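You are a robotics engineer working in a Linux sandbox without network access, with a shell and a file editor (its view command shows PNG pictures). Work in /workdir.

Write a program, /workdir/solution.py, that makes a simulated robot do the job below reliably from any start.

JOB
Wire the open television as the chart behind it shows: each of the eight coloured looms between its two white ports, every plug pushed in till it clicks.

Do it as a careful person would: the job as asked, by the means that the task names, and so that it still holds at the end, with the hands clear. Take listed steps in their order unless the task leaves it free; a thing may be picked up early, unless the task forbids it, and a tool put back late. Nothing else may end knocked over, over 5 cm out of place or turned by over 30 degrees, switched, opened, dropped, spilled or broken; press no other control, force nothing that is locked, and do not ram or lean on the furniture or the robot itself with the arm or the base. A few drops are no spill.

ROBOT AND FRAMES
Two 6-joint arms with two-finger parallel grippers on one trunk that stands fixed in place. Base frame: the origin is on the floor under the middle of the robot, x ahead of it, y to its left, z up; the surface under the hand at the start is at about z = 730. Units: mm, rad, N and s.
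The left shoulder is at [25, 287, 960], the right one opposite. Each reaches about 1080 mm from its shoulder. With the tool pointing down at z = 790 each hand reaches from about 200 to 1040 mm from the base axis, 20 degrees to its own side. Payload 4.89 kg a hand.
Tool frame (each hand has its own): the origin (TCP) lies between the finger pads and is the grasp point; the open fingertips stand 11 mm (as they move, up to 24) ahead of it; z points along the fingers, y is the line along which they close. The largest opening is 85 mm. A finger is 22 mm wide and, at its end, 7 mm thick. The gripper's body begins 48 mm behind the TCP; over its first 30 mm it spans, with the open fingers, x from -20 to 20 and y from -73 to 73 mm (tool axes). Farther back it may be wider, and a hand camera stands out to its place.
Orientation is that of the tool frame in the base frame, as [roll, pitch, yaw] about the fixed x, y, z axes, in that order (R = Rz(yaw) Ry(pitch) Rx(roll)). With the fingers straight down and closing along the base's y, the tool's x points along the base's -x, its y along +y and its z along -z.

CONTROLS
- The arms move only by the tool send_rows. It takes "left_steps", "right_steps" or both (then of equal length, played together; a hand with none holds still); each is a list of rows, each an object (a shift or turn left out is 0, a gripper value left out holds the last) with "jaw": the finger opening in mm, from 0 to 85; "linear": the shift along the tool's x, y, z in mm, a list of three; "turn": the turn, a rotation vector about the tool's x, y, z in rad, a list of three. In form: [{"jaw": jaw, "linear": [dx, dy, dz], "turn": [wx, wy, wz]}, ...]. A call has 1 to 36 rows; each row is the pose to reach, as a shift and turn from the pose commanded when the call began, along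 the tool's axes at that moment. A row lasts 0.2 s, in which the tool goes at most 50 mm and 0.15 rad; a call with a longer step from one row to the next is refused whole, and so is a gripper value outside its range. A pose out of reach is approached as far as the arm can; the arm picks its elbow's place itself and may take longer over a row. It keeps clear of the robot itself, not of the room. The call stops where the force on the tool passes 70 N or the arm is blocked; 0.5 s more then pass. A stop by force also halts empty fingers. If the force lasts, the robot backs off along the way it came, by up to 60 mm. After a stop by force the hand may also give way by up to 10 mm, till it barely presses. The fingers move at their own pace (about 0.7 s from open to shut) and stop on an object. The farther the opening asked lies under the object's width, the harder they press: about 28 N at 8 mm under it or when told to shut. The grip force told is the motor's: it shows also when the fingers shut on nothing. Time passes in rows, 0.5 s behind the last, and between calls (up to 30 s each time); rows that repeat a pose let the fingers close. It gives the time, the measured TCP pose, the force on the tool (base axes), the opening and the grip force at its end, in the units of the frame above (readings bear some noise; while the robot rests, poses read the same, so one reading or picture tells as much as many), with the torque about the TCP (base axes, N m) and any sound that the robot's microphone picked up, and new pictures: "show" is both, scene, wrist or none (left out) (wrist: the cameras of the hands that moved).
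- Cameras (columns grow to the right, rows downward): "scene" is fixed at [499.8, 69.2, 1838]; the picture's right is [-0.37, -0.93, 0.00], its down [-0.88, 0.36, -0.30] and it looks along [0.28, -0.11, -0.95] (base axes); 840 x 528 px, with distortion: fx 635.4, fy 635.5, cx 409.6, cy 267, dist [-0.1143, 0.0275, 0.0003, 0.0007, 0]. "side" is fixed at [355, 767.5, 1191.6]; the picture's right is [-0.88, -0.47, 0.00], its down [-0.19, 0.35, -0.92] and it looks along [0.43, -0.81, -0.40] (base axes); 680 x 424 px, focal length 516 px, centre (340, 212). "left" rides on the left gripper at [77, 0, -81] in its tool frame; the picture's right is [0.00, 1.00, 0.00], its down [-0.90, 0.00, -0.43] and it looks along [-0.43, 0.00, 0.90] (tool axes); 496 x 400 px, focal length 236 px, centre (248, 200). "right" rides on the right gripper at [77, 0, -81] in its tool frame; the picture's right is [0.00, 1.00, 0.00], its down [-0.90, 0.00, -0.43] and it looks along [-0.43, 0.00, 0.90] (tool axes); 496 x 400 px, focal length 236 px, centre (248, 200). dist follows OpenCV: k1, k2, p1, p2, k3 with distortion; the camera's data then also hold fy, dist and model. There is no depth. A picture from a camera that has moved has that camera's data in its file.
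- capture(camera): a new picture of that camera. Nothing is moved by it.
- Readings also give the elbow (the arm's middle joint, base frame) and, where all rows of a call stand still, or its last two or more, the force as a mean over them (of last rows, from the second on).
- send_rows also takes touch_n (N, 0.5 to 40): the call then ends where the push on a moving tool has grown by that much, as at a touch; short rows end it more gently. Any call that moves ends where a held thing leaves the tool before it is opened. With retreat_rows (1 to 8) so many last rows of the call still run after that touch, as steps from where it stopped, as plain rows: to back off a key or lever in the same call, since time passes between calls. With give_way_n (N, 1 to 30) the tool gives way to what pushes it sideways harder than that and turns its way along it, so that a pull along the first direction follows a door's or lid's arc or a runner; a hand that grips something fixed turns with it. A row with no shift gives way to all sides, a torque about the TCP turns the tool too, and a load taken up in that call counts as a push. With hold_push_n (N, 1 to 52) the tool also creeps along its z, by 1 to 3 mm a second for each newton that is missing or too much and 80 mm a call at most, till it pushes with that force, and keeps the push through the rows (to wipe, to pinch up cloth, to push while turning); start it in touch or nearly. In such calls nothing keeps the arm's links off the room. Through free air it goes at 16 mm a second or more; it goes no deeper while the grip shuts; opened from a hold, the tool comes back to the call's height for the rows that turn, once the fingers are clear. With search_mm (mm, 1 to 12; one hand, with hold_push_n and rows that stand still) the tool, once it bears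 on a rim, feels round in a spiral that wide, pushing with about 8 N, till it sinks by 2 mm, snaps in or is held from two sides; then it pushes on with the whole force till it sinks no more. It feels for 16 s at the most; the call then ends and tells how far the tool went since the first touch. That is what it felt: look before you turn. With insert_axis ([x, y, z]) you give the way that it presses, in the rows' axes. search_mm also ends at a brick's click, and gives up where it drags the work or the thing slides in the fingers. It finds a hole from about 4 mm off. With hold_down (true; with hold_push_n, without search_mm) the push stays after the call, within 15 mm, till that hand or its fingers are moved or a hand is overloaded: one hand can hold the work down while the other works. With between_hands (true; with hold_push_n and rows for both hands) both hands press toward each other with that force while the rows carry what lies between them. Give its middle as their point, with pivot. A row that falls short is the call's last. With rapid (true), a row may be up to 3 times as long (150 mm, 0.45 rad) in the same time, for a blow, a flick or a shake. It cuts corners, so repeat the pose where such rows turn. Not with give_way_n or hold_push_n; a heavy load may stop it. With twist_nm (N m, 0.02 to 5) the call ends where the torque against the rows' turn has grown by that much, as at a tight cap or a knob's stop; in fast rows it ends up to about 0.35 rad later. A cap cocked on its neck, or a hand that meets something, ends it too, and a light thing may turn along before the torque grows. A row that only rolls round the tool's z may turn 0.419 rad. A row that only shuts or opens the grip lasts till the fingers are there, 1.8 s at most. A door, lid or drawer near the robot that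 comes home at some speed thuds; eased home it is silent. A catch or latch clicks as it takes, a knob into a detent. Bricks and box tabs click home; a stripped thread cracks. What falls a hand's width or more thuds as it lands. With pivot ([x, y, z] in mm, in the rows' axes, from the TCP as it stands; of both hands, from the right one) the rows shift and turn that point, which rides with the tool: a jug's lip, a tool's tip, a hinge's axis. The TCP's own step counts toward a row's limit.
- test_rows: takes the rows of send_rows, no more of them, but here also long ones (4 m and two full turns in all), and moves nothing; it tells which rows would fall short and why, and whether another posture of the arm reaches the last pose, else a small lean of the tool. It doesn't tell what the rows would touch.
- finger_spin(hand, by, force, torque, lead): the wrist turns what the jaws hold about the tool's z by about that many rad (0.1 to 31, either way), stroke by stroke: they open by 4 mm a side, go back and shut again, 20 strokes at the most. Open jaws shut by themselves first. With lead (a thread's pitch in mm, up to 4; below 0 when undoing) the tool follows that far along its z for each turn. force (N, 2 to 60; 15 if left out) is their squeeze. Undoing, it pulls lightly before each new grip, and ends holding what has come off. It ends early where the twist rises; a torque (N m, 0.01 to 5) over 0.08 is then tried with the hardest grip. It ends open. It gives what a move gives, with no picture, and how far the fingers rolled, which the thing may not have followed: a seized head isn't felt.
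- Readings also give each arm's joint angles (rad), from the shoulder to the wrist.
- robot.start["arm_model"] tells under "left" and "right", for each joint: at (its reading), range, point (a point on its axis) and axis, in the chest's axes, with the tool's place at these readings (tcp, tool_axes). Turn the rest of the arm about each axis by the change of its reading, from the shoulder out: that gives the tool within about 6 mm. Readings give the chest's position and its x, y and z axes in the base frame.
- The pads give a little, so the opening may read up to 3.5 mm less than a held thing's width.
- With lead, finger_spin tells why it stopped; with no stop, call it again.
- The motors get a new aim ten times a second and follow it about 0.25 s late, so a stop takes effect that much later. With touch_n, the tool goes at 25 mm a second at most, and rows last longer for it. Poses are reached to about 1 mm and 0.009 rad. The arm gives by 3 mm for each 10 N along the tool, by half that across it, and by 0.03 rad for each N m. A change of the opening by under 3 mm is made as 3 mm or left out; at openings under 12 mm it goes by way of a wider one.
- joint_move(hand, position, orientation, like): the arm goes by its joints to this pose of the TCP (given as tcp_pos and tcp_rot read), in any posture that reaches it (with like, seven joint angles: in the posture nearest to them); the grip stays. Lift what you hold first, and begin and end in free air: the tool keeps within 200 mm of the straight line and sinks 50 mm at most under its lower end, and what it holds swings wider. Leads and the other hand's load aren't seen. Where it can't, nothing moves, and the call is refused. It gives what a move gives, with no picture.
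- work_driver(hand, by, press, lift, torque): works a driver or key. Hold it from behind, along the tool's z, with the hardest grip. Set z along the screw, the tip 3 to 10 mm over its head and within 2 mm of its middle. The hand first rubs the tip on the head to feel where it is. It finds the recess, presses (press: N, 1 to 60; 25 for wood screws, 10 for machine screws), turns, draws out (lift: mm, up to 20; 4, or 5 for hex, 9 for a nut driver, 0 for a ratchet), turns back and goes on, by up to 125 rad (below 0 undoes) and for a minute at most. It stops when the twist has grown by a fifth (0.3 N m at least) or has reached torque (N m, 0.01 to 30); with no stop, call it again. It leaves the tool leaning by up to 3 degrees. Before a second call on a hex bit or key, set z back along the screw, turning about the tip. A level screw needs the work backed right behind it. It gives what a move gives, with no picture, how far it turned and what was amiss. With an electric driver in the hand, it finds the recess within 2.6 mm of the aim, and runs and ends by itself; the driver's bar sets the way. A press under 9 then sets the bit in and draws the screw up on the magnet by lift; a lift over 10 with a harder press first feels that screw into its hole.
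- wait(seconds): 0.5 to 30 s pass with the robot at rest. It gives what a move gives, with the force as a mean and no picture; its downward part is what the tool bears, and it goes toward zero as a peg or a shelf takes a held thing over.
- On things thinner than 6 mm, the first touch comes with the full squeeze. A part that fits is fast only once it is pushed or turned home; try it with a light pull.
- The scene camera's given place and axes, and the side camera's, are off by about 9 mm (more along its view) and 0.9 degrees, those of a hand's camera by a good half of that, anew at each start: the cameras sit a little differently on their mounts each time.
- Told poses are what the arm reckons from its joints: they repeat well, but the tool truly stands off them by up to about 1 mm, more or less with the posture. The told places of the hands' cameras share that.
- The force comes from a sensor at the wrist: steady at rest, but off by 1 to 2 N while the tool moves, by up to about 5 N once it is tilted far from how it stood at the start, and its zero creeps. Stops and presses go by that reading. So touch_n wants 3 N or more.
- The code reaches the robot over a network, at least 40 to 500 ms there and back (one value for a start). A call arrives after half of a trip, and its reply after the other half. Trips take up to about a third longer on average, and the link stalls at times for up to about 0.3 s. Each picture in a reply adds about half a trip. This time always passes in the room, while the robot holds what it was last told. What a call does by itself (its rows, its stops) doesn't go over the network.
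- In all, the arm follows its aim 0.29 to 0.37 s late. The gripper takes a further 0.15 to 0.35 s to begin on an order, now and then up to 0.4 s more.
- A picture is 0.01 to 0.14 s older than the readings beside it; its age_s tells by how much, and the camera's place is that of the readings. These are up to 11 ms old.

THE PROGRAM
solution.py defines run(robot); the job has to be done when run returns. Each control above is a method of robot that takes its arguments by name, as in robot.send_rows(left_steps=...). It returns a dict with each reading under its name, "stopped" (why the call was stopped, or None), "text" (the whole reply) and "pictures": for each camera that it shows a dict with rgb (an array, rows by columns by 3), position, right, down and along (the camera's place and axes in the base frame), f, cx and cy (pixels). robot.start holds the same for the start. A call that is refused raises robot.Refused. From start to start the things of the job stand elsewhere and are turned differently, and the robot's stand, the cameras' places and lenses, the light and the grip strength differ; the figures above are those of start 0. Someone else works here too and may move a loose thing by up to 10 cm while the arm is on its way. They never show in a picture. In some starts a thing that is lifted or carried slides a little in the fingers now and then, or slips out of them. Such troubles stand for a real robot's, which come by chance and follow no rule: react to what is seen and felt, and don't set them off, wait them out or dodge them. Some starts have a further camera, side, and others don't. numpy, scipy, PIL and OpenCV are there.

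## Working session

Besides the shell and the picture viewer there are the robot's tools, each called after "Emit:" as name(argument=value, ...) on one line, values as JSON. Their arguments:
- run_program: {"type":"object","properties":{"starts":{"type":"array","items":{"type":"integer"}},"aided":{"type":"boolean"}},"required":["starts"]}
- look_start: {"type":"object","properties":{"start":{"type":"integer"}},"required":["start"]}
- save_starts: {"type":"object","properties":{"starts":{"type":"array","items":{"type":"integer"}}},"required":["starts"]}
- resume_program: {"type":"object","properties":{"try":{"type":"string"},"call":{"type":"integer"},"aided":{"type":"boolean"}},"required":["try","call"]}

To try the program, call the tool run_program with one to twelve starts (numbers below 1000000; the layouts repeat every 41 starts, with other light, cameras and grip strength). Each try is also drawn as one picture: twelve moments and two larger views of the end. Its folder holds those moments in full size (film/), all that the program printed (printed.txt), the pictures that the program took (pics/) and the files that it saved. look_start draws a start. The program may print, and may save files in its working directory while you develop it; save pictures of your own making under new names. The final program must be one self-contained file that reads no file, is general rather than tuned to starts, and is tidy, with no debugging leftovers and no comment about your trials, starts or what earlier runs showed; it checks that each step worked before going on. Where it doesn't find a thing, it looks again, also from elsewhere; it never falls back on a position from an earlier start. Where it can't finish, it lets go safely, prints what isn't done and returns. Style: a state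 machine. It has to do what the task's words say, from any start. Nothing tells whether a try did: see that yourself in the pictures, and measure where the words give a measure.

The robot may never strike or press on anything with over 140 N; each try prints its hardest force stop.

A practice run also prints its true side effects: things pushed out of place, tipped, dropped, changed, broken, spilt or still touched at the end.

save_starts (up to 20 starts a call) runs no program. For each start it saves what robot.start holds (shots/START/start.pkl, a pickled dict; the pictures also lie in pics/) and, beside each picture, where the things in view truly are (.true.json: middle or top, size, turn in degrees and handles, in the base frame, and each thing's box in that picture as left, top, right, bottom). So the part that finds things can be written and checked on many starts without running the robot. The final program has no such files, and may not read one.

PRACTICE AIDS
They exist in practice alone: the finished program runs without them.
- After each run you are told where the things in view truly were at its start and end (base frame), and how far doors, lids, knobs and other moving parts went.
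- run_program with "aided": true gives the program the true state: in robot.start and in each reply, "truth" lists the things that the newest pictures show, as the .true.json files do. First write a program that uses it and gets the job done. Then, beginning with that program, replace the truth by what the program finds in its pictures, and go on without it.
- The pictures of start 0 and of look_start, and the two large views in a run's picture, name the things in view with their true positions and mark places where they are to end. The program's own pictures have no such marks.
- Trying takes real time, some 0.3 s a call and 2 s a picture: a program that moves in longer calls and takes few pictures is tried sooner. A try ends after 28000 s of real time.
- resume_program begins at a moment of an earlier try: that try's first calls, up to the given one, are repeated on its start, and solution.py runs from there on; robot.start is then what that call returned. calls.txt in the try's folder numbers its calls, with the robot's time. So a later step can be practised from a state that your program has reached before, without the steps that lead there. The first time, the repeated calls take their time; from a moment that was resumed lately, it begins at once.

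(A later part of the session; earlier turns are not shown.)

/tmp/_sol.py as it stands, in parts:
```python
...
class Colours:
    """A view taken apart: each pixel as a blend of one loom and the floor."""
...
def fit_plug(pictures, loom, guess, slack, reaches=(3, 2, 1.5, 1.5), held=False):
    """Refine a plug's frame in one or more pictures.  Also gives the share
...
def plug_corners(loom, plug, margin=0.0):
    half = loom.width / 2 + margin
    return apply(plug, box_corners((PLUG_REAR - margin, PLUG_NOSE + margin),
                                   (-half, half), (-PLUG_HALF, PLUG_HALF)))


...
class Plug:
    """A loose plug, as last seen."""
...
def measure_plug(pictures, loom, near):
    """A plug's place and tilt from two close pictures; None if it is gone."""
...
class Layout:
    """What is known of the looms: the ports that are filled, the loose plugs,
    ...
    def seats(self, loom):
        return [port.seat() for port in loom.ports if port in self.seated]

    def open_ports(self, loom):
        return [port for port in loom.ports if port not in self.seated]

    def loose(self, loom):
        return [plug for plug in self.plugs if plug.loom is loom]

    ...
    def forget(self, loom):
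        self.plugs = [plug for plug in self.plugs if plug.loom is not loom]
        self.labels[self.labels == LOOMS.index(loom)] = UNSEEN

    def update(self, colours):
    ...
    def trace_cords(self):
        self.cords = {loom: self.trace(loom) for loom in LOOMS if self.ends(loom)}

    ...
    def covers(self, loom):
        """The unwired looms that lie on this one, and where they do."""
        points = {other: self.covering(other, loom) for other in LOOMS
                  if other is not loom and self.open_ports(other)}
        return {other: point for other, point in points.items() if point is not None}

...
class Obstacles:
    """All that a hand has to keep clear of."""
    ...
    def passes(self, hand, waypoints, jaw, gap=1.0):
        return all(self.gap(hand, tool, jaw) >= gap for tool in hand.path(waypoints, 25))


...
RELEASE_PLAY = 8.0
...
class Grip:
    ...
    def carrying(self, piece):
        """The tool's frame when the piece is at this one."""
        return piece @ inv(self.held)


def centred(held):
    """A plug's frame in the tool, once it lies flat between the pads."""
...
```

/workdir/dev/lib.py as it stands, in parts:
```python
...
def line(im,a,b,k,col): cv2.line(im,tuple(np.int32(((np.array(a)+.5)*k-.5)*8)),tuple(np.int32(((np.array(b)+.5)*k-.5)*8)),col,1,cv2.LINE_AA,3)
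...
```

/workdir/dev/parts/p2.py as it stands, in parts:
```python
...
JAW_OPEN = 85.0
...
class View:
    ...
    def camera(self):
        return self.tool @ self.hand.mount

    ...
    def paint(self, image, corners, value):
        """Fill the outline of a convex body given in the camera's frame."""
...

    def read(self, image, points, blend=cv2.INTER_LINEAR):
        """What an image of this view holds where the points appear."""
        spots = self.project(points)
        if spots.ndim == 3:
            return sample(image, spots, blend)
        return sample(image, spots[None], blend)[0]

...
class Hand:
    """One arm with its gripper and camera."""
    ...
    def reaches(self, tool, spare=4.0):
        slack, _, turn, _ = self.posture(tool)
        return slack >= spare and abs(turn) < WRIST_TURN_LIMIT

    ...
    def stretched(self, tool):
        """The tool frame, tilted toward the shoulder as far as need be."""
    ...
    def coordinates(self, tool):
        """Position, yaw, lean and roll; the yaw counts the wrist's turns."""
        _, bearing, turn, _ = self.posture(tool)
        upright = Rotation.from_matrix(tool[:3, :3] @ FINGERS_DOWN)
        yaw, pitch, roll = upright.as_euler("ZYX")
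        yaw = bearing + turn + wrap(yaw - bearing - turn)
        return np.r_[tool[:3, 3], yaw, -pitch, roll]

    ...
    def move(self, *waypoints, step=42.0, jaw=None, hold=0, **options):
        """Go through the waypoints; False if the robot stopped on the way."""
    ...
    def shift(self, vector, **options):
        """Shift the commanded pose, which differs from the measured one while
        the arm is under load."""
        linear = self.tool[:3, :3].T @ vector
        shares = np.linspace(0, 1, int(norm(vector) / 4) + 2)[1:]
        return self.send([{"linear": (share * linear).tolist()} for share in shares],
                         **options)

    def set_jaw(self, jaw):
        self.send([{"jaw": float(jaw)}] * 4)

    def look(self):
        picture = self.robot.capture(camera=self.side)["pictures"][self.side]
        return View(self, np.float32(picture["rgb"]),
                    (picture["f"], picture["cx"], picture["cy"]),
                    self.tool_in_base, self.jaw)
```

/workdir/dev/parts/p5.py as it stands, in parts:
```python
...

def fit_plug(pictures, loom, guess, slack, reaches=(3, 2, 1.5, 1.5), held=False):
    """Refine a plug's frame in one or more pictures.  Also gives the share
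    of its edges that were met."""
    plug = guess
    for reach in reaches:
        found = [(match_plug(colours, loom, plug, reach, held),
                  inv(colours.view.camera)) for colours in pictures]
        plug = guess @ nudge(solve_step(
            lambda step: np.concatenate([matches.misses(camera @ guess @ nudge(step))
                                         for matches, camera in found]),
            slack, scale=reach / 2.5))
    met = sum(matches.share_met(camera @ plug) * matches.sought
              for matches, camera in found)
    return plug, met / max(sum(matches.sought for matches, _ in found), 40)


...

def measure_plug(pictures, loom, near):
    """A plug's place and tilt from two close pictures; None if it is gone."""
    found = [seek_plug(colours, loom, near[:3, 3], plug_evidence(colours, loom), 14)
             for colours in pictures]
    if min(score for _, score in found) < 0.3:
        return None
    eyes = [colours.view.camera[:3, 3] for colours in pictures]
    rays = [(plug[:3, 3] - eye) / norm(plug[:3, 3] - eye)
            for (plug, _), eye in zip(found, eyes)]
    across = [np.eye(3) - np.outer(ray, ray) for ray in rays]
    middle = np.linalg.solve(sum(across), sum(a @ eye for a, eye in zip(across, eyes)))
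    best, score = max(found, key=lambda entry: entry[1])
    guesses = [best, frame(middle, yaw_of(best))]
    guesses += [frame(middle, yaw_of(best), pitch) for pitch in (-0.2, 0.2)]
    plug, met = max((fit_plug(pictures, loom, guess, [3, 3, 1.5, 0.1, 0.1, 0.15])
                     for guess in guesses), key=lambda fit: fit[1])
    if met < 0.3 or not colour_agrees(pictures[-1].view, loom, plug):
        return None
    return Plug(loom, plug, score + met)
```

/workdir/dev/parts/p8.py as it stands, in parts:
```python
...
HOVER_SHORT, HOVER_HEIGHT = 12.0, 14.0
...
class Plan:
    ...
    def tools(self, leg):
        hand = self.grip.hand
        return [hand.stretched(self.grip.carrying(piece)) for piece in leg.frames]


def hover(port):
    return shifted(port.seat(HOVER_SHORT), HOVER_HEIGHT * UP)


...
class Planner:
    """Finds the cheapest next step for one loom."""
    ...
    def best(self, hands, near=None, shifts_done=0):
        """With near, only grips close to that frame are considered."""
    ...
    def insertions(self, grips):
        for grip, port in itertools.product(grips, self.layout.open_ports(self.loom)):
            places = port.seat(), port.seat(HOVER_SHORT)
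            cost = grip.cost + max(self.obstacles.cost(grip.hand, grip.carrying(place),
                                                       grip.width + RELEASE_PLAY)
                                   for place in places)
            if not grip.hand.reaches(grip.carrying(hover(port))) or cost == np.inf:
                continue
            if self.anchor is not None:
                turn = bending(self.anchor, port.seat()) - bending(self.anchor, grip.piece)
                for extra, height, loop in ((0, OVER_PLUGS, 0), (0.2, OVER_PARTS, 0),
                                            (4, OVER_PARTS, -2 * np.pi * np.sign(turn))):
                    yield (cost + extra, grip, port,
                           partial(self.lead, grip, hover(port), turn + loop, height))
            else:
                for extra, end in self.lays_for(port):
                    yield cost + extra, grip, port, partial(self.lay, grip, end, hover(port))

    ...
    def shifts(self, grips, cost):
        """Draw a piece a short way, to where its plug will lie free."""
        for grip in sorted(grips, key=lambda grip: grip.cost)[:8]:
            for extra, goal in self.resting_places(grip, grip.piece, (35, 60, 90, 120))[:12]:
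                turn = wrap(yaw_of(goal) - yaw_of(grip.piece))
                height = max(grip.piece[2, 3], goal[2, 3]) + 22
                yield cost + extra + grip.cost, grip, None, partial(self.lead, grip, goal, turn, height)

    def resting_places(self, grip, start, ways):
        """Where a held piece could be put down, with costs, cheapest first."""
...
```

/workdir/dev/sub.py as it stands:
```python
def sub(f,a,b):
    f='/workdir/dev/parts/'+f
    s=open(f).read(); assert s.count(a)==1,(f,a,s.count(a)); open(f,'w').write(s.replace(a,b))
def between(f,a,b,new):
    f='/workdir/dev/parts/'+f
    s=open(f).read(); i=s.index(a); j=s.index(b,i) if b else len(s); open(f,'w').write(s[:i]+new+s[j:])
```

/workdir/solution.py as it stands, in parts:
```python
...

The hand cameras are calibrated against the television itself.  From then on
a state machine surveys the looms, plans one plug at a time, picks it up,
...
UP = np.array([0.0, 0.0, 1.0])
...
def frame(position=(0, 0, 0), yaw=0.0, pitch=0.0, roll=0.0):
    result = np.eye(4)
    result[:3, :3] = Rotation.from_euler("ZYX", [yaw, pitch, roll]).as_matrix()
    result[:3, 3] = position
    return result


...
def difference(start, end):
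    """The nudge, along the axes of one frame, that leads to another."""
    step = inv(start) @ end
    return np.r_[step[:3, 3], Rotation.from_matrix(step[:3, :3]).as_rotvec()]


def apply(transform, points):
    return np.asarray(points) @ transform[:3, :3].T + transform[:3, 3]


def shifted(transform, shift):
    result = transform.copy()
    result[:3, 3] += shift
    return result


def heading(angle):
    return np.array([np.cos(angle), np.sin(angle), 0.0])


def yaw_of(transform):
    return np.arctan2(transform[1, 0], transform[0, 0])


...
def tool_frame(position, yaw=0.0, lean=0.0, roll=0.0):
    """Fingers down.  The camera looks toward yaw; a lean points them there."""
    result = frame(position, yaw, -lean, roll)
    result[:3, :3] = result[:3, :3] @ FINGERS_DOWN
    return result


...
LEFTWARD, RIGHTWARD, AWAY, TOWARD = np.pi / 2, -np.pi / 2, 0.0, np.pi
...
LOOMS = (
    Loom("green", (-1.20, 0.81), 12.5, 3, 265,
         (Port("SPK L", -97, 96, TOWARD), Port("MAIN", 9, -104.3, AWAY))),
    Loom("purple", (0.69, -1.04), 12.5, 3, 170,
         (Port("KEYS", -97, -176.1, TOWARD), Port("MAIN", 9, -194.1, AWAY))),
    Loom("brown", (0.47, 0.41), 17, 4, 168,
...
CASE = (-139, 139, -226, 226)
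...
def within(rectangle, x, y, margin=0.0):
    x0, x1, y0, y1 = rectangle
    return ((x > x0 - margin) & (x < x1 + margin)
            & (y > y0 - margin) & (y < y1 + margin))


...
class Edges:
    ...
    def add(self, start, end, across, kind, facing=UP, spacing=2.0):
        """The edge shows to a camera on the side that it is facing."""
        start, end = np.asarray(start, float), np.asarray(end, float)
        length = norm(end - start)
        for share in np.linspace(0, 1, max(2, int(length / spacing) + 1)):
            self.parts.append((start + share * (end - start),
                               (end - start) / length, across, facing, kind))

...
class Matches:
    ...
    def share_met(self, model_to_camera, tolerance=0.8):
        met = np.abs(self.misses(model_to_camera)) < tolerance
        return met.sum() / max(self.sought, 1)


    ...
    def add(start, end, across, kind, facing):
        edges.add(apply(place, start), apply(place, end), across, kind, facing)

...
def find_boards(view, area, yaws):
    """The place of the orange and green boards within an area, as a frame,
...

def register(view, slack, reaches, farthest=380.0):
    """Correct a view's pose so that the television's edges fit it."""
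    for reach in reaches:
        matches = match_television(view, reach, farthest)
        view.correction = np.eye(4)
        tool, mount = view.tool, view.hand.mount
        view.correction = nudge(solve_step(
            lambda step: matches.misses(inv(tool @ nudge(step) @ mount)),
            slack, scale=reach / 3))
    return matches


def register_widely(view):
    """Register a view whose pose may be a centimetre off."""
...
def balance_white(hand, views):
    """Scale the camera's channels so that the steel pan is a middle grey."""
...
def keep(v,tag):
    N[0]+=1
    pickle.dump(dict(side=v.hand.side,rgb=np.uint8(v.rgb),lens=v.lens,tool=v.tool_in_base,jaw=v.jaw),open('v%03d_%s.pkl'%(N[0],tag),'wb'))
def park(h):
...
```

```bash
cd /workdir/dev && python - <<'E'
from sub import *
sub('p8.py','places = port.seat(), port.seat(HOVER_SHORT)','places = port.seat(1.5), port.seat(HOVER_SHORT)')
sub('p2.py','''    def read(self, image''','''    def cover(self, corners):
        """Mark what a convex body hides as out of sight."""
        self.paint(self.clear, apply(inv(self.camera), corners), 0)

    def read(self, image''')
E
cat > parts/p9.py <<'E'
# ----------------------------------------------------------------- looking

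def aimed(hand, orientation, target, angles, length):
    """The tool frame whose camera sees a target from this far, at these
    angles forward and sideways from the fingers; and the line of sight."""
    sight = orientation[:3, :3] @ (-np.tan(angles[0]), np.tan(angles[1]), 1)
    sight /= norm(sight)
    eye = (orientation @ hand.mount)[:3, 3]
    return shifted(orientation, target - length * sight - eye), sight


def close_viewpoints(grip, obstacles):
    """Two tool frames near a grip that see its piece from different angles."""
    hand, target = grip.hand, grip.piece[:3, 3]
    upright = tool_frame(target + 80 * UP, hand.coordinates(grip.tool)[3])
    options = []
    for (cost, orientation), angles in itertools.product(
            ((0, grip.tool), (0.3, upright), (0.4, hand.stretched(upright))),
            ((0.02, 0), (0.12, 0.4), (0.12, -0.4), (0.25, 0), (0.45, 0), (0.62, 0))):
        for length in (145, 165, 190, 220):
            tool, sight = aimed(hand, orientation, target, angles, length)
            if (sight[2] < -0.65 and tool[2, 3] > target[2] + 45 and hand.reaches(tool)
                    and obstacles.gap(hand, tool, JAW_OPEN) > 5):
                options.append((cost + abs(angles[1]) + length / 100, sight, tool))
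                break

    def drawback(pair):
        (cost, sight, _), (other_cost, other_sight, _) = pair
        return cost + other_cost + 5 * max(0.0, 0.6 - norm(sight - other_sight))

    pair = min(itertools.combinations(options, 2), key=drawback, default=())
    return [tool for _, _, tool in pair]


# Where to look from, for each area: x, y, z and the way the camera looks.
LOOKOUTS = {
    "pan": ((0, 0, 890, AWAY),),
    "left": ((20, 410, 880, RIGHTWARD), (20, 290, 880, RIGHTWARD)),
    "right": ((20, -400, 880, LEFTWARD), (20, -290, 880, LEFTWARD)),
    "pan, closer": ((-10, 130, 870, AWAY), (-10, -130, 870, AWAY), (-30, 0, 870, TOWARD)),
    "edges": ((-110, 330, 890, AWAY), (70, 330, 890, AWAY), (-110, 0, 890, AWAY),
              (-110, -330, 890, AWAY), (70, -330, 890, AWAY)),
}
# For the left hand, mirrored for the right: x, y, z, yaw and lean.
CALIBRATION_POSES = ((-20, 90, 960, -0.26, 0.17), (-60, 120, 890, -1.4, 0),
                     (-30, 150, 860, -2.44, 0), (-50, 110, 870, 1.05, 0),
                     (-10, 130, 860, 0, 0.35))
# In the base frame.
SEARCH_SPOTS = ((660, 20, 1030), (600, -100, 1080), (660, 200, 1060), (560, 60, 1120))
SEARCH_AREA = (400, 1200, -750, 550)
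PARKING = (400, 340, 1060)


# ------------------------------------------------------- the state machine

class State(Enum):
    FIND_SET = auto()
    CALIBRATE = auto()
    SURVEY = auto()
    PLAN = auto()
    INSPECT = auto()
    GRASP = auto()
    CARRY = auto()
    ALIGN = auto()
    INSERT = auto()
    PUT_DOWN = auto()
    RELEASE = auto()
    VERIFY = auto()
    FINISH = auto()


MOST_ATTEMPTS = 14
CRUISE = 850.0


class Wiring:
    """Each state is the method of its name and returns the next state."""

    def __init__(self, robot):
        self.hands = [Hand(robot, "left"), Hand(robot, "right")]
        self.hand = self.hands[0]
        self.layout = Layout()
        self.stale = ["right", "pan", "left"]
        self.plan_made = None
        self.failures = []
        self.attempts, self.shifts = Counter(), Counter()
        self.searches = self.checks = 0

    def step(self, state):
        return getattr(self, state.name.lower())()

    # Moving an empty hand

    def park(self, hand):
        spot = tool_frame(np.multiply(PARKING, (1, hand.sign, 1)))
        self.steer(hand, hand.base_to_tv @ spot, JAW_OPEN)

    def travel(self, hand, goal, jaw=JAW_OPEN):
        """Only one hand is over the bench at a time."""
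        if hand is not self.hand:
            self.park(self.hand)
        self.hand = hand
        return self.steer(hand, goal, jaw)

    def steer(self, hand, goal, jaw):
        """Take the shortest of three ways that is clear."""
        def raised(tool):
            return shifted(tool, max(0.0, CRUISE - tool[2, 3]) * UP)

        def in_the_open(tool):
            x, y, z, yaw = hand.coordinates(tool)[:4]
            return tool_frame((min(x, -20), max(y, -360), max(z, CRUISE + 30)), yaw)

        here, obstacles = hand.tool, Obstacles(self.layout)
        widest = max(jaw, hand.jaw)
        gap = min(6.0, *(obstacles.gap(hand, tool, widest) - 1 for tool in (here, goal)))
        for way in ([], [raised(here), raised(goal)],
                    [raised(here), in_the_open(here), in_the_open(goal), raised(goal)]):
            if obstacles.passes(hand, [here, *way, goal], widest, gap):
                break
        return hand.move(*way, goal, jaw=jaw, hold=1)

    def look_from(self, x, y, z, yaw):
        """A picture by the hand that is best placed to take it."""
        tool = tool_frame((x, y, z), yaw)
        hand = min(self.hands, key=lambda hand: (
            not hand.reaches(tool), hand.sign * y < -200, hand is not self.hand))
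        self.travel(hand, hand.stretched(tool))
        return hand.look()

    # Getting ready

    def find_set(self):
        left, right = self.hands
        right.move(tool_frame(np.multiply(PARKING, (1, -1, 1))), jaw=JAW_OPEN)
        for spot in SEARCH_SPOTS:
            left.move(tool_frame(spot), jaw=JAW_OPEN, hold=1)
            place, share = find_boards(left.look(), SEARCH_AREA,
                                       np.radians(np.arange(-20, 21, 2)))
            if share > 0.35:
                for hand in self.hands:
                    hand.base_to_tv = inv(place)
                return State.CALIBRATE
        print("The television was not found.")
        return State.FINISH

    def calibrate(self):
        sightings = []
        for hand in self.hands:
            views = []
            for x, y, z, yaw, lean in CALIBRATION_POSES:
                self.travel(hand, tool_frame((x, hand.sign * y, z), hand.sign * yaw, lean))
                views.append(hand.look())
                sightings.append(register_widely(views[-1])[0])
                calibrate(self.hands, sightings)
            balance_white(hand, views)
        for _ in range(2):
            sightings = [register(seen.view, [3] * 3 + [0.01] * 3, (3, 2, 1.5, 1.5))
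                         for seen in sightings]
            miss = calibrate(self.hands, sightings)
        if miss < 0.5:
            return State.SURVEY
        self.searches += 1
        if self.searches < 3:
            return State.CALIBRATE
        print("The cameras could not be calibrated.")
        return State.FINISH

    # Choosing

    def survey(self):
        for area in dict.fromkeys(self.stale):
            for lookout in LOOKOUTS[area]:
                self.layout.update(Colours(self.look_from(*lookout)))
        self.stale = []
        return State.PLAN

    def ranking(self):
        """The unwired looms: one that is begun first, then in their best
        order, but each after those that lie on it."""
        layout, order = self.layout, []

        def enter(loom, waiting):
            if loom not in order and loom not in waiting:
                for upper in [] if layout.seats(loom) else layout.covers(loom):
                    enter(upper, waiting + [loom])
                order.append(loom)

        for loom in sorted(filter(layout.open_ports, LOOMS), key=lambda loom: not layout.seats(loom)):
            enter(loom, [])
        return [loom for loom in order if self.attempts[loom] < MOST_ATTEMPTS]

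    def plan_for(self, loom, hands, near=None):
        return Planner(self.layout, loom, self.failures).best(hands, near, self.shifts[loom])

    def plan(self):
        self.layout.trace_cords()
        looms = self.ranking()
        if not looms:
            return State.VERIFY
        for loom in looms:
            if not self.layout.loose(loom) and self.searches < 2:
                break
            self.plan_made = self.plan_for(loom, self.hands)
            if self.plan_made:
                self.attempts[loom] += 1
                return State.INSPECT
        self.searches += 1
        self.stale = ["pan, closer"] if self.searches == 1 else list(LOOKOUTS)
        return State.SURVEY if self.searches < 4 else State.VERIFY

    def inspect(self):
        """Look at the chosen piece from close by, and plan its grip anew."""
        grip = self.plan_made.grip
        pictures = []
        for tool in close_viewpoints(grip, Obstacles(self.layout)):
            self.travel(grip.hand, tool)
            pictures.append(Colours(grip.hand.look()))
        for colours in sorted(pictures, key=lambda colours: colours.view.camera[2, 2]):
            self.layout.update(colours)
        plug = grip.plug and pictures and measure_plug(pictures, grip.loom, grip.piece)
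        if plug:
            self.layout.add(plug)
        self.layout.trace_cords()
        if pictures and (plug or not grip.plug):
            self.plan_made = self.plan_for(grip.loom, [grip.hand], grip.piece)
            if self.plan_made and self.plan_made.grip.plug in (plug, None):
                return State.GRASP
        return self.setback(grip)

    def setback(self, grip):
        self.failures.append(grip.tool)
        self.stale.append(area_of(grip.piece))
        return State.SURVEY

    # Handling

    def grasp(self):
        grip = self.plan_made.grip
        hand = grip.hand
        self.travel(hand, shifted(grip.tool, 40 * UP), grip.jaw)
        hand.move(shifted(grip.tool, 10 * UP), hold=1)
        hand.move(grip.tool, touch_n=4, hold=1)
        if hand.tool[2, 3] < grip.tool[2, 3] + 2:
            hand.set_jaw(0)
            if self.holds(grip):
                grip.held = inv(hand.tool) @ grip.piece
                if grip.plug:
                    grip.held = centred(grip.held)
                    self.measure_held(hand.look(), grip)
                self.stale = ["pan", area_of(grip.piece)]
                return State.CARRY
        self.let_go(grip)
        return self.setback(grip)

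    @staticmethod
    def holds(grip):
        return abs(grip.hand.jaw - grip.width) < 2 if grip.plug else 0.8 < grip.hand.jaw < 9

    def measure_held(self, view, grip):
        """Where the plug sits in the fingers.  Gives how far it has moved."""
        colours, expected = Colours(view), view.tool @ grip.held
        firm, firm_met = fit_plug([colours], grip.loom, expected,
                                  [0.5, 0.4, 0.4, 0.01, 0.015, 0.015], (2, 1.5, 1.5), True)
        slid, slid_met = fit_plug([colours], grip.loom, expected,
                                  [3, 0.4, 3, 0.01, 0.15, 0.015], (6, 4, 3, 2, 1.5, 1.5), True)
        plug = slid if slid_met > firm_met + 0.12 else firm
        grip.held = inv(view.tool) @ plug
        return difference(expected, plug)

    def carry(self):
        plan = self.plan_made
        grip, hand = plan.grip, plan.grip.hand
        self.layout.forget(grip.loom)
        for leg in plan.legs:
            options = {} if leg.hanging else {"touch_n": 9}
            arrived = hand.move(*plan.tools(leg), step=32, hold=2, **options)
            if not self.holds(grip):
                self.stale = ["pan", "left", "right"]
                return State.RELEASE
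            if not arrived:
                return State.PUT_DOWN
        return State.ALIGN if plan.port else State.RELEASE

    def align(self):
        """See the plug and its port in one picture, and bring them in line."""
        grip, port = self.plan_made.grip, self.plan_made.port
        hand = grip.hand
        view = hand.look()
        self.measure_held(view, grip)
        view.cover(plug_corners(grip.loom, view.tool @ grip.held, 1))
        for loom in LOOMS:
            for seat in self.layout.seats(loom):
                view.cover(plug_corners(loom, shifted(seat, -7 * seat[:3, 0]), 1))
        register(view, [0.7] * 3 + [0.003] * 3, (2, 1.5, 1.5), 230)
        grip.held = view.correction @ grip.held
        if Obstacles(self.layout).cost(hand, grip.carrying(port.seat(1)), grip.width) == np.inf:
            return State.PUT_DOWN
        if not hand.move(grip.carrying(port.seat(HOVER_SHORT - 1)), hold=1, touch_n=6):
            return State.PUT_DOWN
        hand.move(grip.carrying(port.seat(9)), hold=1)
        return State.INSERT

    def insert(self):
        grip, port = self.plan_made.grip, self.plan_made.port
        hand, inward = grip.hand, heading(port.inward)
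        hand.heard, rest = "", hand.force
        for _ in range(16):
            hand.shift(2 * inward)
            push = (rest - hand.force) @ inward
            short = (port.seat() - hand.tool @ grip.held)[:3, 3] @ inward
            if "snap" in hand.heard or push > (16 if short > 5.5 else 45):
                break
        hand.shift(-0.3 * push * inward)
        if "snap" in hand.heard:
            self.layout.seated.add(port)
            self.searches = 0
            return State.RELEASE
        hand.move(grip.carrying(port.seat(HOVER_SHORT)))
        hand.move(grip.carrying(hover(port)))
        return State.PUT_DOWN

    def put_down(self):
        """Lay what is held on a free spot nearby, to take it up afresh."""
        grip = self.plan_made.grip
        hand, planner = grip.hand, Planner(self.layout, grip.loom, self.failures)
        self.failures.append(grip.tool)
        start = hand.tool @ grip.held
        for _, goal in planner.resting_places(grip, start, (0, 25, 50, 80)):
            tool = grip.carrying(goal)
            if planner.obstacles.cost(hand, tool, grip.jaw) < np.inf:
                hand.move(shifted(tool, 20 * UP), tool, touch_n=8)
                break
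        return State.RELEASE

    def release(self):
        plan = self.plan_made
        self.let_go(plan.grip)
        self.shifts[plan.grip.loom] += plan.port is None
        return State.SURVEY

    @staticmethod
    def let_go(grip):
        hand = grip.hand
        hand.set_jaw(max(hand.jaw, grip.width) + RELEASE_PLAY)
        hand.move(shifted(hand.tool, 45 * UP), step=25)

    # Ending

    def verify(self):
        return State.FINISH

    def finish(self):
        self.park(self.hand)
        for loom in LOOMS:
            for port in self.layout.open_ports(loom):
                print(f"Not done: the {loom.name} loom is not plugged into {port.name}.")


def area_of(piece):
    x, y, _ = piece[:3, 3]
    return "pan" if within(CASE, x, y) else "left" if y > 0 else "right"


def run(robot):
    wiring, state = Wiring(robot), State.FIND_SET
    while state:
        state = wiring.step(state)
E
cat > tail.py <<'E'


# ======================= practice tail =======================
import pickle, time, traceback, copy
np.set_printoptions(suppress=True, precision=2, linewidth=200)
_LOG = open('log.txt', 'w'); _N = dict(call=0, view=0, t=0.0, state='')
def log(*a):
    print(f"[{_N['call']} {_N['t']:.0f}s]", *a, file=_LOG, flush=True)
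def _rpy(T): return np.degrees(Rotation.from_matrix(T[:3, :3]).as_euler('ZYX'))
def _pose(T): return f'{T[:3,3].round(1)}{_rpy(T).round(1)}'
class _Spy:
    def __init__(s, robot): s.robot = robot; s.start = robot.start; s.Refused = robot.Refused; s.truth = []
    def send_rows(s, **k):
        _N['call'] += 1; r = s.robot.send_rows(**k); _N['t'] = r['time']; s.last = r; return r
    def capture(s, **k):
        _N['call'] += 1; r = s.robot.capture(**k); s.truth = r.get('truth', []); return r
_send, _look = Hand.send, Hand.look
def _send2(h, rows, **o):
    f0 = h.force; ok = _send(h, rows, **o); r = h.robot.last
    if h.stopped or r.get('heard') or _N['state'] in ('INSERT', 'GRASP', 'PUT_DOWN', 'ALIGN', 'CARRY', 'RELEASE'):
        c = h.coordinates(h.tool)
        log('   ', h.side[0], len(rows), o or '', c[:3].round(1), np.degrees(c[3:]).round(1), 'F', h.force.round(1), 'jaw', h.jaw, r.get('heard') or '', (h.stopped or '')[:150])
    return ok
def _look2(h):
    v = _look(h); _N['view'] += 1
    pickle.dump(dict(side=h.side, rgb=np.uint8(v.rgb), lens=v.lens, tool=v.tool_in_base, jaw=v.jaw, truth=h.robot.truth), open('v%03d_%s.pkl' % (_N['view'], _N['state']), 'wb'))
    if _N['state'] not in ('CALIBRATE',): log('    view', _N['view'], h.side[0], v.tool[:3, 3].round())
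    return v
Hand.send, Hand.look = _send2, _look2
def _wrap(name, show):
    f = globals()[name]
    def g(*a, **k):
        r = f(*a, **k); show(r, *a, **k); return r
    globals()[name] = g
def _truth(h, loom, P):
    ts = [t for t in h.robot.truth if t['name'] == loom.name + ' plug']
    if not ts: return ''
    t = min(ts, key=lambda t: norm(apply(h.base_to_tv, t['centre']) - P[:3, 3]))
    return f"TRUE d{(apply(h.base_to_tv, t['centre']) - P[:3, 3]).round(1)} yaw{t.get('yaw', 0) + 90} tilt{t.get('tilt')}"
_wrap('measure_plug', lambda r, pics, loom, near: log('    measured', r and (_pose(r.frame), round(r.score, 2), _truth(pics[0].view.hand, loom, r.frame))))
def _held(r, pics, loom, guess, slack, reaches=(), held=False):
    if held: log('    held', slack[0], difference(guess, r[0]) * (1, 1, 1, 57, 57, 57), round(r[1], 2), _truth(pics[0].view.hand, loom, r[0]))
_wrap('fit_plug', _held)
_wrap('register', lambda r, v, *a: _N['state'] == 'ALIGN' and log('    register', difference(np.eye(4), v.correction) * (1, 1, 1, 57, 57, 57), r.sought, round(r.share_met(inv(v.camera)), 2)))
_wrap('calibrate', lambda r, *a: log('    miss', round(r, 2)))
def _desc(p):
    if p is None: return None
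    g = p.grip; c = g.hand.coordinates(g.tool); e = p.legs[-1].frames
    return f"{g.loom.name} {g.hand.side[0]} {'plug' if g.plug else 'cord'} {_pose(g.piece)} tool{np.degrees(c[3:]).round()} jaw{g.jaw:.0f} gc{g.cost:.1f} -> {p.port.name if p.port else e[-1][:2,3].round()} lay{np.degrees(yaw_of(e[1])):.0f} c{p.cost:.1f}"
_Spy.__reduce__ = lambda s: (dict, ())
def _snapshot(w, state):
    L = w.layout
    d = dict(hands=[{k: v for k, v in vars(h).items() if k != 'robot'} for h in w.hands], hand=w.hands.index(w.hand), labels=np.int8(L.labels),
             seated=[(i, j) for i, l in enumerate(LOOMS) for j, p in enumerate(l.ports) if p in L.seated], plugs=[(LOOMS.index(p.loom), p.frame, p.score) for p in L.plugs],
             plain={k: copy.deepcopy(v) for k, v in vars(w).items() if isinstance(v, (int, float, list, bool)) and k != 'hands'},
             counters={k: {LOOMS.index(l): n for l, n in v.items()} for k, v in vars(w).items() if isinstance(v, Counter)}, state=state.name, n=dict(_N))
    import zlib
    open('s%04d_%s.pk' % (_N['call'], state.name), 'wb').write(zlib.compress(pickle.dumps(d)))
def _restore(path, robot):
    import zlib
    d = pickle.loads(zlib.decompress(open(path, 'rb').read())); w = Wiring.__new__(Wiring); w.hands = []
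    for v in d['hands']:
        h = Hand.__new__(Hand); vars(h).update(v); h.robot = robot; w.hands.append(h)
    w.hand = w.hands[d['hand']]; L = w.layout = Layout(); L.labels = d['labels'].astype(int)
    L.seated = {LOOMS[i].ports[j] for i, j in d['seated']}; L.plugs = [Plug(LOOMS[i], f, s) for i, f, s in d['plugs']]
    w.plan_made = None; vars(w).update(d['plain'])
    for k, v in d['counters'].items(): setattr(w, k, Counter({LOOMS[i]: n for i, n in v.items()}))
    _N.update(d['n']); return w, State[d['state']]
RESUME = None; STOP = lambda w, state: False; HOOK = None
def run(robot):
    robot = _Spy(robot); t0 = time.time(); cpu = time.process_time(); notes = []
    w, state = _restore(RESUME, robot) if RESUME else (Wiring(robot), State.FIND_SET)
    try:
        while state and not STOP(w, state):
            if state in (State.SURVEY, State.PLAN, State.VERIFY): _snapshot(w, state)
            _N['state'] = state.name; log(state.name, len(w.layout.seated), w.stale if state is State.SURVEY else '')
            new = (HOOK and HOOK(w, state)) or w.step(state)
            if state is State.CALIBRATE: pickle.dump((w.hands[0].base_to_tv, [(h.mount, h.gain) for h in w.hands]), open('cal.pkl', 'wb'))
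            if state is State.SURVEY: log('    plugs', ' '.join(f'{p.loom.name}{p.frame[:2,3].round()}{p.score:.1f}' for p in w.layout.plugs))
            if state in (State.PLAN, State.INSPECT) and new in (State.INSPECT, State.GRASP): log('    plan', _desc(w.plan_made))
            usual = dict(FIND_SET='CALIBRATE', CALIBRATE='SURVEY', SURVEY='PLAN', PLAN='INSPECT VERIFY', INSPECT='GRASP', GRASP='CARRY', CARRY='ALIGN', ALIGN='INSERT', INSERT='RELEASE', PUT_DOWN='RELEASE', RELEASE='SURVEY', VERIFY='FINISH')
            if new and new.name not in usual.get(state.name, new.name):
                notes.append(f"{_N['call']}:{state.name}>{new.name}({w.plan_made.grip.loom.name if w.plan_made else ''})"); log('!!', notes[-1])
            state = new
    except Exception:
        log(traceback.format_exc()); print(traceback.format_exc()[-900:])
    s = f"seated {len(w.layout.seated)} sim {_N['t']:.0f}s real {time.time()-t0:.0f}s cpu {time.process_time()-cpu:.0f}s " + ' '.join(notes)
    log('END', s); print(s[:900])
E
cat > mk.sh <<'E'
#!/bin/bash
# mk.sh [extra python lines]
cd /workdir; cat dev/parts/p?.py dev/tail.py > solution.py; [ -n "$1" ] && echo "$1" >> solution.py
python -c "import ast;ast.parse(open('solution.py').read())"
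E
chmod +x mk.sh; ./mk.sh "STOP = lambda w, state: _N['t'] > 420"
```

```text
(no output)
```

Emit:
run_program(starts=[0,1], aided=true)

```text
start 0: the program ran to its end; ended at 421 s after 249 calls; force stops 0; side effects: none; picture: runs/010_start0/film.png
truly, at the start (base frame, mm): red loom middle [734.0, 220.0, 732.0]; red plug middle [643.0, 243.0, 735.0], turned 75.0 degrees; red plug middle [825.0, 196.0, 735.0], turned -105.0 degrees; orange loom middle [709.0, -483.0, 732.0]; orange plug middle [627.0, -438.0, 735.0], turned 61.0 degrees; orange plug middle [792.0, -528.0, 735.0], turned -119.0 degrees; pink loom middle [750.0, 332.0, 732.0]; pink plug middle [657.0, 318.0, 735.0], turned 98.0 degrees; pink plug middle [844.0, 345.0, 735.0], turned -82.0 degrees; brown loom middle [828.0, 402.0, 732.0]; brown plug middle [745.0, 387.0, 735.0], turned 100.0 degrees; brown plug middle [911.0, 417.0, 735.0], turned -80.0 degrees; blue loom middle [920.0, -361.0, 732.0]; blue plug middle [836.0, -319.0, 735.0], turned 65.0 degrees; blue plug middle [1003.0, -405.0, 735.0], turned -118.0 degrees; green loom middle [867.0, 303.0, 732.0]
truly, at the end (base frame, mm): red loom middle [734.0, 220.0, 732.0]; red plug middle [643.0, 243.0, 735.0], turned 75.0 degrees; red plug middle [825.0, 196.0, 735.0], turned -105.0 degrees; orange loom middle [709.0, -483.0, 732.0]; orange plug middle [627.0, -438.0, 735.0], turned 61.0 degrees; orange plug middle [792.0, -528.0, 735.0], turned -119.0 degrees; pink loom middle [750.0, 332.0, 732.0]; pink plug middle [657.0, 318.0, 735.0], turned 98.0 degrees; pink plug middle [844.0, 345.0, 735.0], turned -82.0 degrees; brown loom middle [737.0, 98.0, 770.0]; brown plug middle [693.0, 122.0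, 773.0], turned 90.0 degrees; brown plug middle [787.0, 85.0, 774.0], turned -91.0 degrees; blue loom middle [920.0, -361.0, 732.0]; blue plug middle [836.0, -319.0, 735.0], turned 65.0 degrees; blue plug middle [1003.0, -405.0, 735.0], turned -118.0 degrees; green loom middle [737.0, -69.0, 765.0]
seated 7 sim 421s real 483s cpu 36s 190:CARRY>RELEASE(brown)

start 1: the program ran to its end; ended at 435 s after 231 calls; force stops 0; side effects: yellow loom b is still touched; picture: runs/010_start1/film.png
truly, at the start (base frame, mm): red loom middle [748.0, 194.0, 732.0]; red plug middle [656.0, 175.0, 735.0], turned 101.0 degrees; red plug middle [840.0, 213.0, 735.0], turned -79.0 degrees; orange loom middle [772.0, -420.0, 732.0]; orange plug middle [704.0, -482.0, 735.0], turned 140.0 degrees; orange plug middle [852.0, -369.0, 735.0], turned -63.0 degrees; pink loom middle [832.0, 237.0, 732.0]; pink plug middle [738.0, 245.0, 735.0], turned 85.0 degrees; pink plug middle [925.0, 229.0, 735.0], turned -95.0 degrees; brown loom middle [719.0, 364.0, 732.0]; brown plug middle [639.0, 335.0, 735.0], turned 110.0 degrees; brown plug middle [798.0, 392.0, 735.0], turned -70.0 degrees; blue loom middle [840.0, -362.0, 737.0]; blue plug middle [746.0, -368.0, 735.0], turned 92.0 degrees; blue plug middle [934.0, -360.0, 735.0], turned -88.0 degrees; green loom middle [813.0, 258.0, 732.0]
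truly, at the end (base frame, mm): red loom middle [748.0, 194.0, 732.0]; red plug middle [656.0, 175.0, 735.0], turned 101.0 degrees; red plug middle [840.0, 213.0, 735.0], turned -79.0 degrees; orange loom middle [772.0, -420.0, 732.0]; orange plug middle [704.0, -482.0, 735.0], turned 140.0 degrees; orange plug middle [852.0, -369.0, 735.0], turned -63.0 degrees; pink loom middle [832.0, 237.0, 732.0]; pink plug middle [738.0, 245.0, 735.0], turned 85.0 degrees; pink plug middle [925.0, 229.0, 735.0], turned -95.0 degrees; brown loom middle [738.0, 102.0, 770.0]; brown plug middle [694.0, 122.0, 773.0], turned 91.0 degrees; brown plug middle [787.0, 85.0, 774.0], turned -90.0 degrees; blue loom middle [840.0, -362.0, 737.0]; blue plug middle [746.0, -368.0, 735.0], turned 92.0 degrees; blue plug middle [934.0, -360.0, 735.0], turned -88.0 degrees; green loom middle [741.0, -69.0, 766.0]
seated 6 sim 435s real 488s cpu 35s 190:CARRY>RELEASE(brown)
```

```bash
cd /workdir/runs && cut -c1-190 010_start0/log.txt | sed -n 14,135p
```

```text
[26 44s]     miss 0.23
[26 44s]     miss 0.23
[26 44s] SURVEY 0 ['right', 'pan', 'left']
[28 48s]     view 12 r [  20. -400.  880.]
[30 50s]     view 13 r [  20. -289.  880.]
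[32 54s]     view 14 r [ -1.  -0. 891.]
[35 61s]     view 15 l [ 20. 411. 880.]
[37 64s]     view 16 l [ 20. 290. 880.]
[37 64s]     plugs orange[-158. -374.]1.7 orange[   8. -464.]1.6 yellow[  33. -368.]1.7 yellow[ 196. -411.]1.6 purple[  22. -322.]1.7 purple[ 172. -243.]1.6 blue[ 219. -340.]1.4 blue[  52. -
[37 64s] PLAN 0 
[37 64s]     plan green l plug [-46.8 339.  735. ][-168.    0.    0.] tool[12.  0. -0.] jaw26 gc0.0 -> SPK L lay94 c0.4
[37 64s] INSPECT 0 
[39 69s]     view 17 l [ 28. 354. 801.]
[41 70s]     view 18 l [-63. 335. 791.]
[41 70s]     measured ('[-46.3 339.1 734.8][-167.5    2.3    5.6]', np.float64(1.79), '')
[41 70s]     plan green l plug [-46.3 339.1 734.8][-167.5    2.3    0. ] tool[13.  2.  0.] jaw26 gc0.0 -> SPK L lay94 c0.4
[41 70s] GRASP 0 
[42 74s]     l 2  [-38.2 340.2 796. ] [12.2  2.3  0. ] F [ 0.5 -0.4  0. ] jaw 25.7  
[43 75s]     l 2  [-39.  340.4 765. ] [12.6  2.3 -0. ] F [ 1.1 -0.1  1. ] jaw 25.7  
[44 76s]     l 2 {'touch_n': 4} [-38.5 341.4 755.6] [12.6  2.3 -0. ] F [ 0.2 -0.7  0.6] jaw 25.7  
[45 78s]     l 4  [-38.5 341.4 755.5] [12.6  2.3 -0. ] F [ 0.4 -0.7  0.5] jaw 12.9  
[46 78s]     view 19 l [-39. 341. 756.]
[46 78s]     held 0.5 [ 0.45 -0.12  0.15  0.08  0.02  0.66] 0.81 
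[46 78s]     held 3 [ 1.27 -0.13  1.35  0.16 -0.56  0.69] 0.85 
[46 78s] CARRY 0 
[47 82s]     l 14  [142.7 380.4 993. ] [11.7  5.7 -0.8] F [-0.8 -0.1  0.3] jaw 12.9  
[48 88s]     l 27  [ -48.5 -161.1 1072.7] [-88.7  14.1  18.6] F [ 0.1 -0.2  0. ] jaw 13.3  
[49 107s]     l 28 {'touch_n': 9} [-69.6  96.2 807.5] [-1.1 -0.   0. ] F [ 0.9 -1.1  0.6] jaw 12.9  
[49 107s] ALIGN 0 
[50 107s]     view 20 l [-70.  96. 808.]
[50 107s]     held 0.5 [ 0.19 -0.02  0.12  0.05 -0.45 -0.38] 0.79 
[50 107s]     held 3 [ 1.24 -0.05  1.34  0.08 -2.39 -0.49] 0.81 
[50 107s]     register [ 0.1  -0.   -0.26  0.14  0.08 -0.05] 69 0.81
[51 109s]     l 2 {'touch_n': 6} [-70.7  95.5 793. ] [-0.1  0.1  0.5] F [ 0.3 -1.5  0.6] jaw 12.9  
[52 110s]     l 2  [-73.   95.4 794.1] [-0.1  0.6  0.3] F [ 0.8 -0.4  0.8] jaw 12.9  
[52 110s] INSERT 0 
[53 111s]     l 1  [-75.1  95.6 793.3] [-0.1  0.7  0.3] F [ 1.6 -0.4 -2.8] jaw 12.9  
[54 112s]     l 1  [-75.7  95.7 793.3] [-0.   0.9  0.3] F [ 5.  -0.5 -1.2] jaw 12.9  
[55 112s]     l 1  [-77.5  95.8 793.5] [-0.   1.   0.2] F [ 7.6 -1.4 -0.5] jaw 12.9  
[56 113s]     l 1  [-78.5  96.1 793.5] [-0.   1.2  0.3] F [10.9 -0.5 -1.1] jaw 12.9  
[57 114s]     l 1  [-80.4  95.9 793.5] [-0.   1.1  0.3] F [ 8.7 -0.6 -1.1] jaw 12.9  
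[58 115s]     l 1  [-82.1  96.  793.5] [-0.   1.3  0.2] F [11.2 -1.4 -2.2] jaw 12.9 snap 
[59 116s]     l 1  [-81.9  96.  793.3] [-0.   0.7  0.3] F [ 2.  -0.5  0.5] jaw 12.9  
[59 116s] RELEASE 1 
[60 118s]     l 4  [-81.9  96.  793.3] [-0.   0.7  0.3] F [ 1.2 -0.4  0.7] jaw 20.7  
[61 119s]     l 2  [-82.8  96.5 838.2] [-0.   0.7  0.3] F [ 0.3 -0.7  0.2] jaw 20.7  
[61 119s] SURVEY 1 ['pan', 'left']
[63 121s]     view 21 l [  0.  -1. 891.]
[65 125s]     view 22 l [ 21. 411. 881.]
[67 127s]     view 23 l [ 19. 289. 880.]
[67 127s]     plugs orange[-158. -374.]1.7 orange[   8. -464.]1.6 yellow[  33. -368.]1.7 yellow[ 196. -411.]1.6 green[ -36. -119.]1.7 blue[ 219. -340.]1.4 blue[  53. -256.]0.7 purple[  22. -
[67 127s] PLAN 1 
[67 127s]     plan green r plug [ -36.4 -118.9  765. ][-105.9    0.     0. ] tool[-106.  -19.    0.] jaw26 gc0.6 -> MAIN lay-106 c0.6
[67 127s] INSPECT 1 
[70 135s]     view 24 r [ -66. -209.  817.]
[72 137s]     view 25 r [ -39. -113.  817.]
[72 137s]     measured ('[ -35.5 -120.1  766.2][-106.    -0.4    0.9]', np.float64(1.71), '')
[72 137s]     plan green r plug [ -35.5 -120.1  766.2][-106.    -0.4    0. ] tool[-106.  -18.    0.] jaw26 gc0.6 -> MAIN lay-106 c0.6
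[72 137s] GRASP 1 
[73 140s]     r 2  [ -34.7 -116.4  828.9] [-106.   -18.4   -0. ] F [ 0.8  1.9 -0.6] jaw 26.1  
[74 141s]     r 2  [ -34.  -115.5  798.8] [-106.   -18.4   -0. ] F [ 0.8  1.2 -1.1] jaw 26.1  
[75 142s]     r 2 {'touch_n': 4} [ -34.5 -116.3  788.1] [-106.   -18.4   -0. ] F [ 1.3  1.6 -1.1] jaw 25.7  
[76 144s]     r 4  [ -34.5 -116.3  788.2] [-106.   -18.4   -0. ] F [ 1.2  1.8 -1.2] jaw 13.3  
[77 144s]     view 26 r [ -34. -116.  788.]
[77 144s]     held 0.5 [-0.2   0.23  0.05 -0.02 -0.3   0.  ] 0.67 
[77 144s]     held 3 [-0.39  0.24  0.57  0.01 -0.43  0.07] 0.67 
[77 144s] CARRY 1 
[78 150s]     r 20 {'touch_n': 9} [ -11.6 -104.   809.5] [ -0.1 -19.   -0.2] F [ 1.5  0.1 -0.4] jaw 12.9  
[78 150s] ALIGN 1 
[79 150s]     view 27 r [ -12. -104.  810.]
[79 150s]     held 0.5 [-0.09 -0.21 -0.01  0.16  0.22 -0.11] 0.65 
[79 150s]     held 3 [-0.34 -0.16  0.54  0.14  1.06 -0.14] 0.66 
[79 150s]     register [ 0.46  1.05  0.7   0.19 -0.09 -0.01] 58 0.95
[80 152s]     r 2 {'touch_n': 6} [ -11.  -105.6  795.9] [  0.  -18.8   0.3] F [2.  0.2 0.3] jaw 12.9  
[81 153s]     r 2  [  -8.8 -105.4  795.9] [  0.  -18.8   0.3] F [ 1.3  0.3 -0.1] jaw 12.9  
[81 153s] INSERT 1 
[82 154s]     r 1  [  -6.8 -105.1  796.8] [ -0.  -18.8   0.3] F [-0.8  0.1  1.6] jaw 12.9  
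[83 154s]     r 1  [  -5.3 -105.1  796.8] [ -0.  -19.2   0.3] F [-4.7 -0.3  2.9] jaw 12.9  
[84 155s]     r 1  [  -4.6 -105.1  796.8] [  0.1 -19.4   0.3] F [-6.3 -0.   3. ] jaw 12.9  
[85 156s]     r 1  [  -3.7 -105.   797.1] [  0.  -19.5   0.3] F [-8.9  0.8  3.4] jaw 12.9  
[86 157s]     r 1  [  -0.7 -104.9  796.9] [ -0.  -19.4   0.3] F [-7.2 -0.1  3.9] jaw 12.9 snap 
[87 158s]     r 1  [  -0.8 -104.9  796.8] [  0.1 -19.1   0.3] F [0.9 0.3 0. ] jaw 12.9  
[87 158s] RELEASE 2 
[88 160s]     r 4  [  -0.8 -104.9  796.8] [ -0.  -19.1   0.3] F [1.3 0.4 0.1] jaw 20.7  
[89 161s]     r 2  [  -0.8 -105.1  840.9] [ -0.  -19.    0.3] F [ 1.4  0.1 -1.1] jaw 20.7  
[89 161s] SURVEY 2 ['pan', 'pan']
[91 162s]     view 28 r [ -0.   0. 890.]
[91 162s]     plugs orange[-158. -374.]1.7 orange[   8. -464.]1.6 yellow[  33. -368.]1.7 yellow[ 196. -411.]1.6 purple[  22. -322.]1.7 purple[ 172. -252.]0.7 brown[127. 482.]1.9 brown[-39. 4
[91 162s] PLAN 2 
[91 162s]     plan purple r plug [  22.1 -322.1  735. ][-150.7   -0.     0. ] tool[29. -0.  0.] jaw26 gc0.0 -> KEYS lay-116 c0.3
[91 162s] INSPECT 2 
[93 166s]     view 29 r [  88. -292.  793.]
[95 168s]     view 30 r [   6. -336.  783.]
[95 168s]     measured ('[  22.4 -322.8  736. ][-151.4    3.9    1.3]', np.float64(1.75), '')
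[95 168s]     plan purple r plug [  22.4 -322.8  736. ][-151.4    3.9   -0. ] tool[29.  4.  0.] jaw26 gc0.0 -> KEYS lay-116 c0.3
[95 168s] GRASP 2 
[96 170s]     r 2  [  29.3 -319.5  796.6] [28.6  3.8 -0.1] F [-0.4  0.5 -0.5] jaw 25.4  
[97 171s]     r 2  [  28.8 -319.3  766.7] [28.6  4.   0.5] F [ 0.3  0.8 -0.1] jaw 25.4  
[98 173s]     r 2 {'touch_n': 4} [  28.5 -319.2  756.2] [28.7  4.  -0.2] F [-0.1  0.3 -0.1] jaw 25.4  
[99 175s]     r 4  [  28.5 -319.2  756.2] [28.7  4.  -0.2] F [-0.4  0.4 -0.1] jaw 13.3  
[100 175s]     view 31 r [  28. -319.  756.]
[100 175s]     held 0.5 [ 0.2  -0.05  0.05 -0.23  0.25  0.16] 0.53 
[100 175s]     held 3 [ 0.98 -0.19  1.3  -0.21 -0.15  0.17] 0.54 
[100 175s] CARRY 2 
[101 178s]     r 9  [ 110.3 -276.2  896.4] [28.2 -0.4 -0.1] F [-0.   0.1 -0.5] jaw 13.3  
[102 182s]     r 16  [ -5.7 -45.2 976.5] [64.1 -0.1 -0.5] F [-0.1  0.6 -0.2] jaw 13.3  
[103 194s]     r 23 {'touch_n': 9} [ -69.9 -175.9  807.7] [ 0.  -0.2 -0.1] F [0.2 0.5 0.8] jaw 12.9  
[103 194s] ALIGN 2 
[104 194s]     view 32 r [ -70. -176.  808.]
[104 194s]     held 0.5 [ 0.01  0.01 -0.05 -0.39 -0.14  0.18] 0.68 
[104 194s]     held 3 [ 0.07  0.01 -0.44 -0.37 -2.56  0.23] 0.73 
[104 194s]     register [ 0.6   0.59  0.62  0.09 -0.24  0.03] 48 0.9
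[105 196s]     r 2 {'touch_n': 6} [ -70.8 -176.7  793.8] [ 0.  -0.3 -0.5] F [-0.1  0.6  1.1] jaw 12.9  
[106 197s]     r 2  [ -73.4 -176.8  793.8] [-0.5  0.1 -0.7] F [0.2 1.  0. ] jaw 12.9  
[106 197s] INSERT 2 
[107 198s]     r 1  [ -75.2 -176.8  793.4] [-0.7  0.2 -0.7] F [ 2.6  1.8 -0.9] jaw 12.9  
[108 198s]     r 1  [ -75.7 -176.9  793.5] [-0.5  0.5 -0.7] F [ 5.8  1.5 -2.2] jaw 12.9  
[109 199s]     r 1  [ -77.1 -176.9  793.4] [-0.5  0.7 -0.7] F [ 8.4  0.  -1.8] jaw 12.9  
[110 200s]     r 1  [ -78.1 -176.8  793.6] [-0.7  0.8 -0.7] F [11.3  0.4 -2.9] jaw 12.9  
[111 201s]     r 1  [ -80.  -176.9  793.6] [-0.7  0.8 -0.7] F [11.   1.3 -1.8] jaw 12.9  
[112 202s]     r 1  [ -82.1 -176.8  794. ] [-0.7  0.9 -0.6] F [12.5  1.7 -2.6] jaw 12.9 snap 
[113 203s]     r 1  [ -81.9 -176.7  793.8] [-0.4  0.3 -0.6] F [ 0.8  1.  -1. ] jaw 12.9  
```

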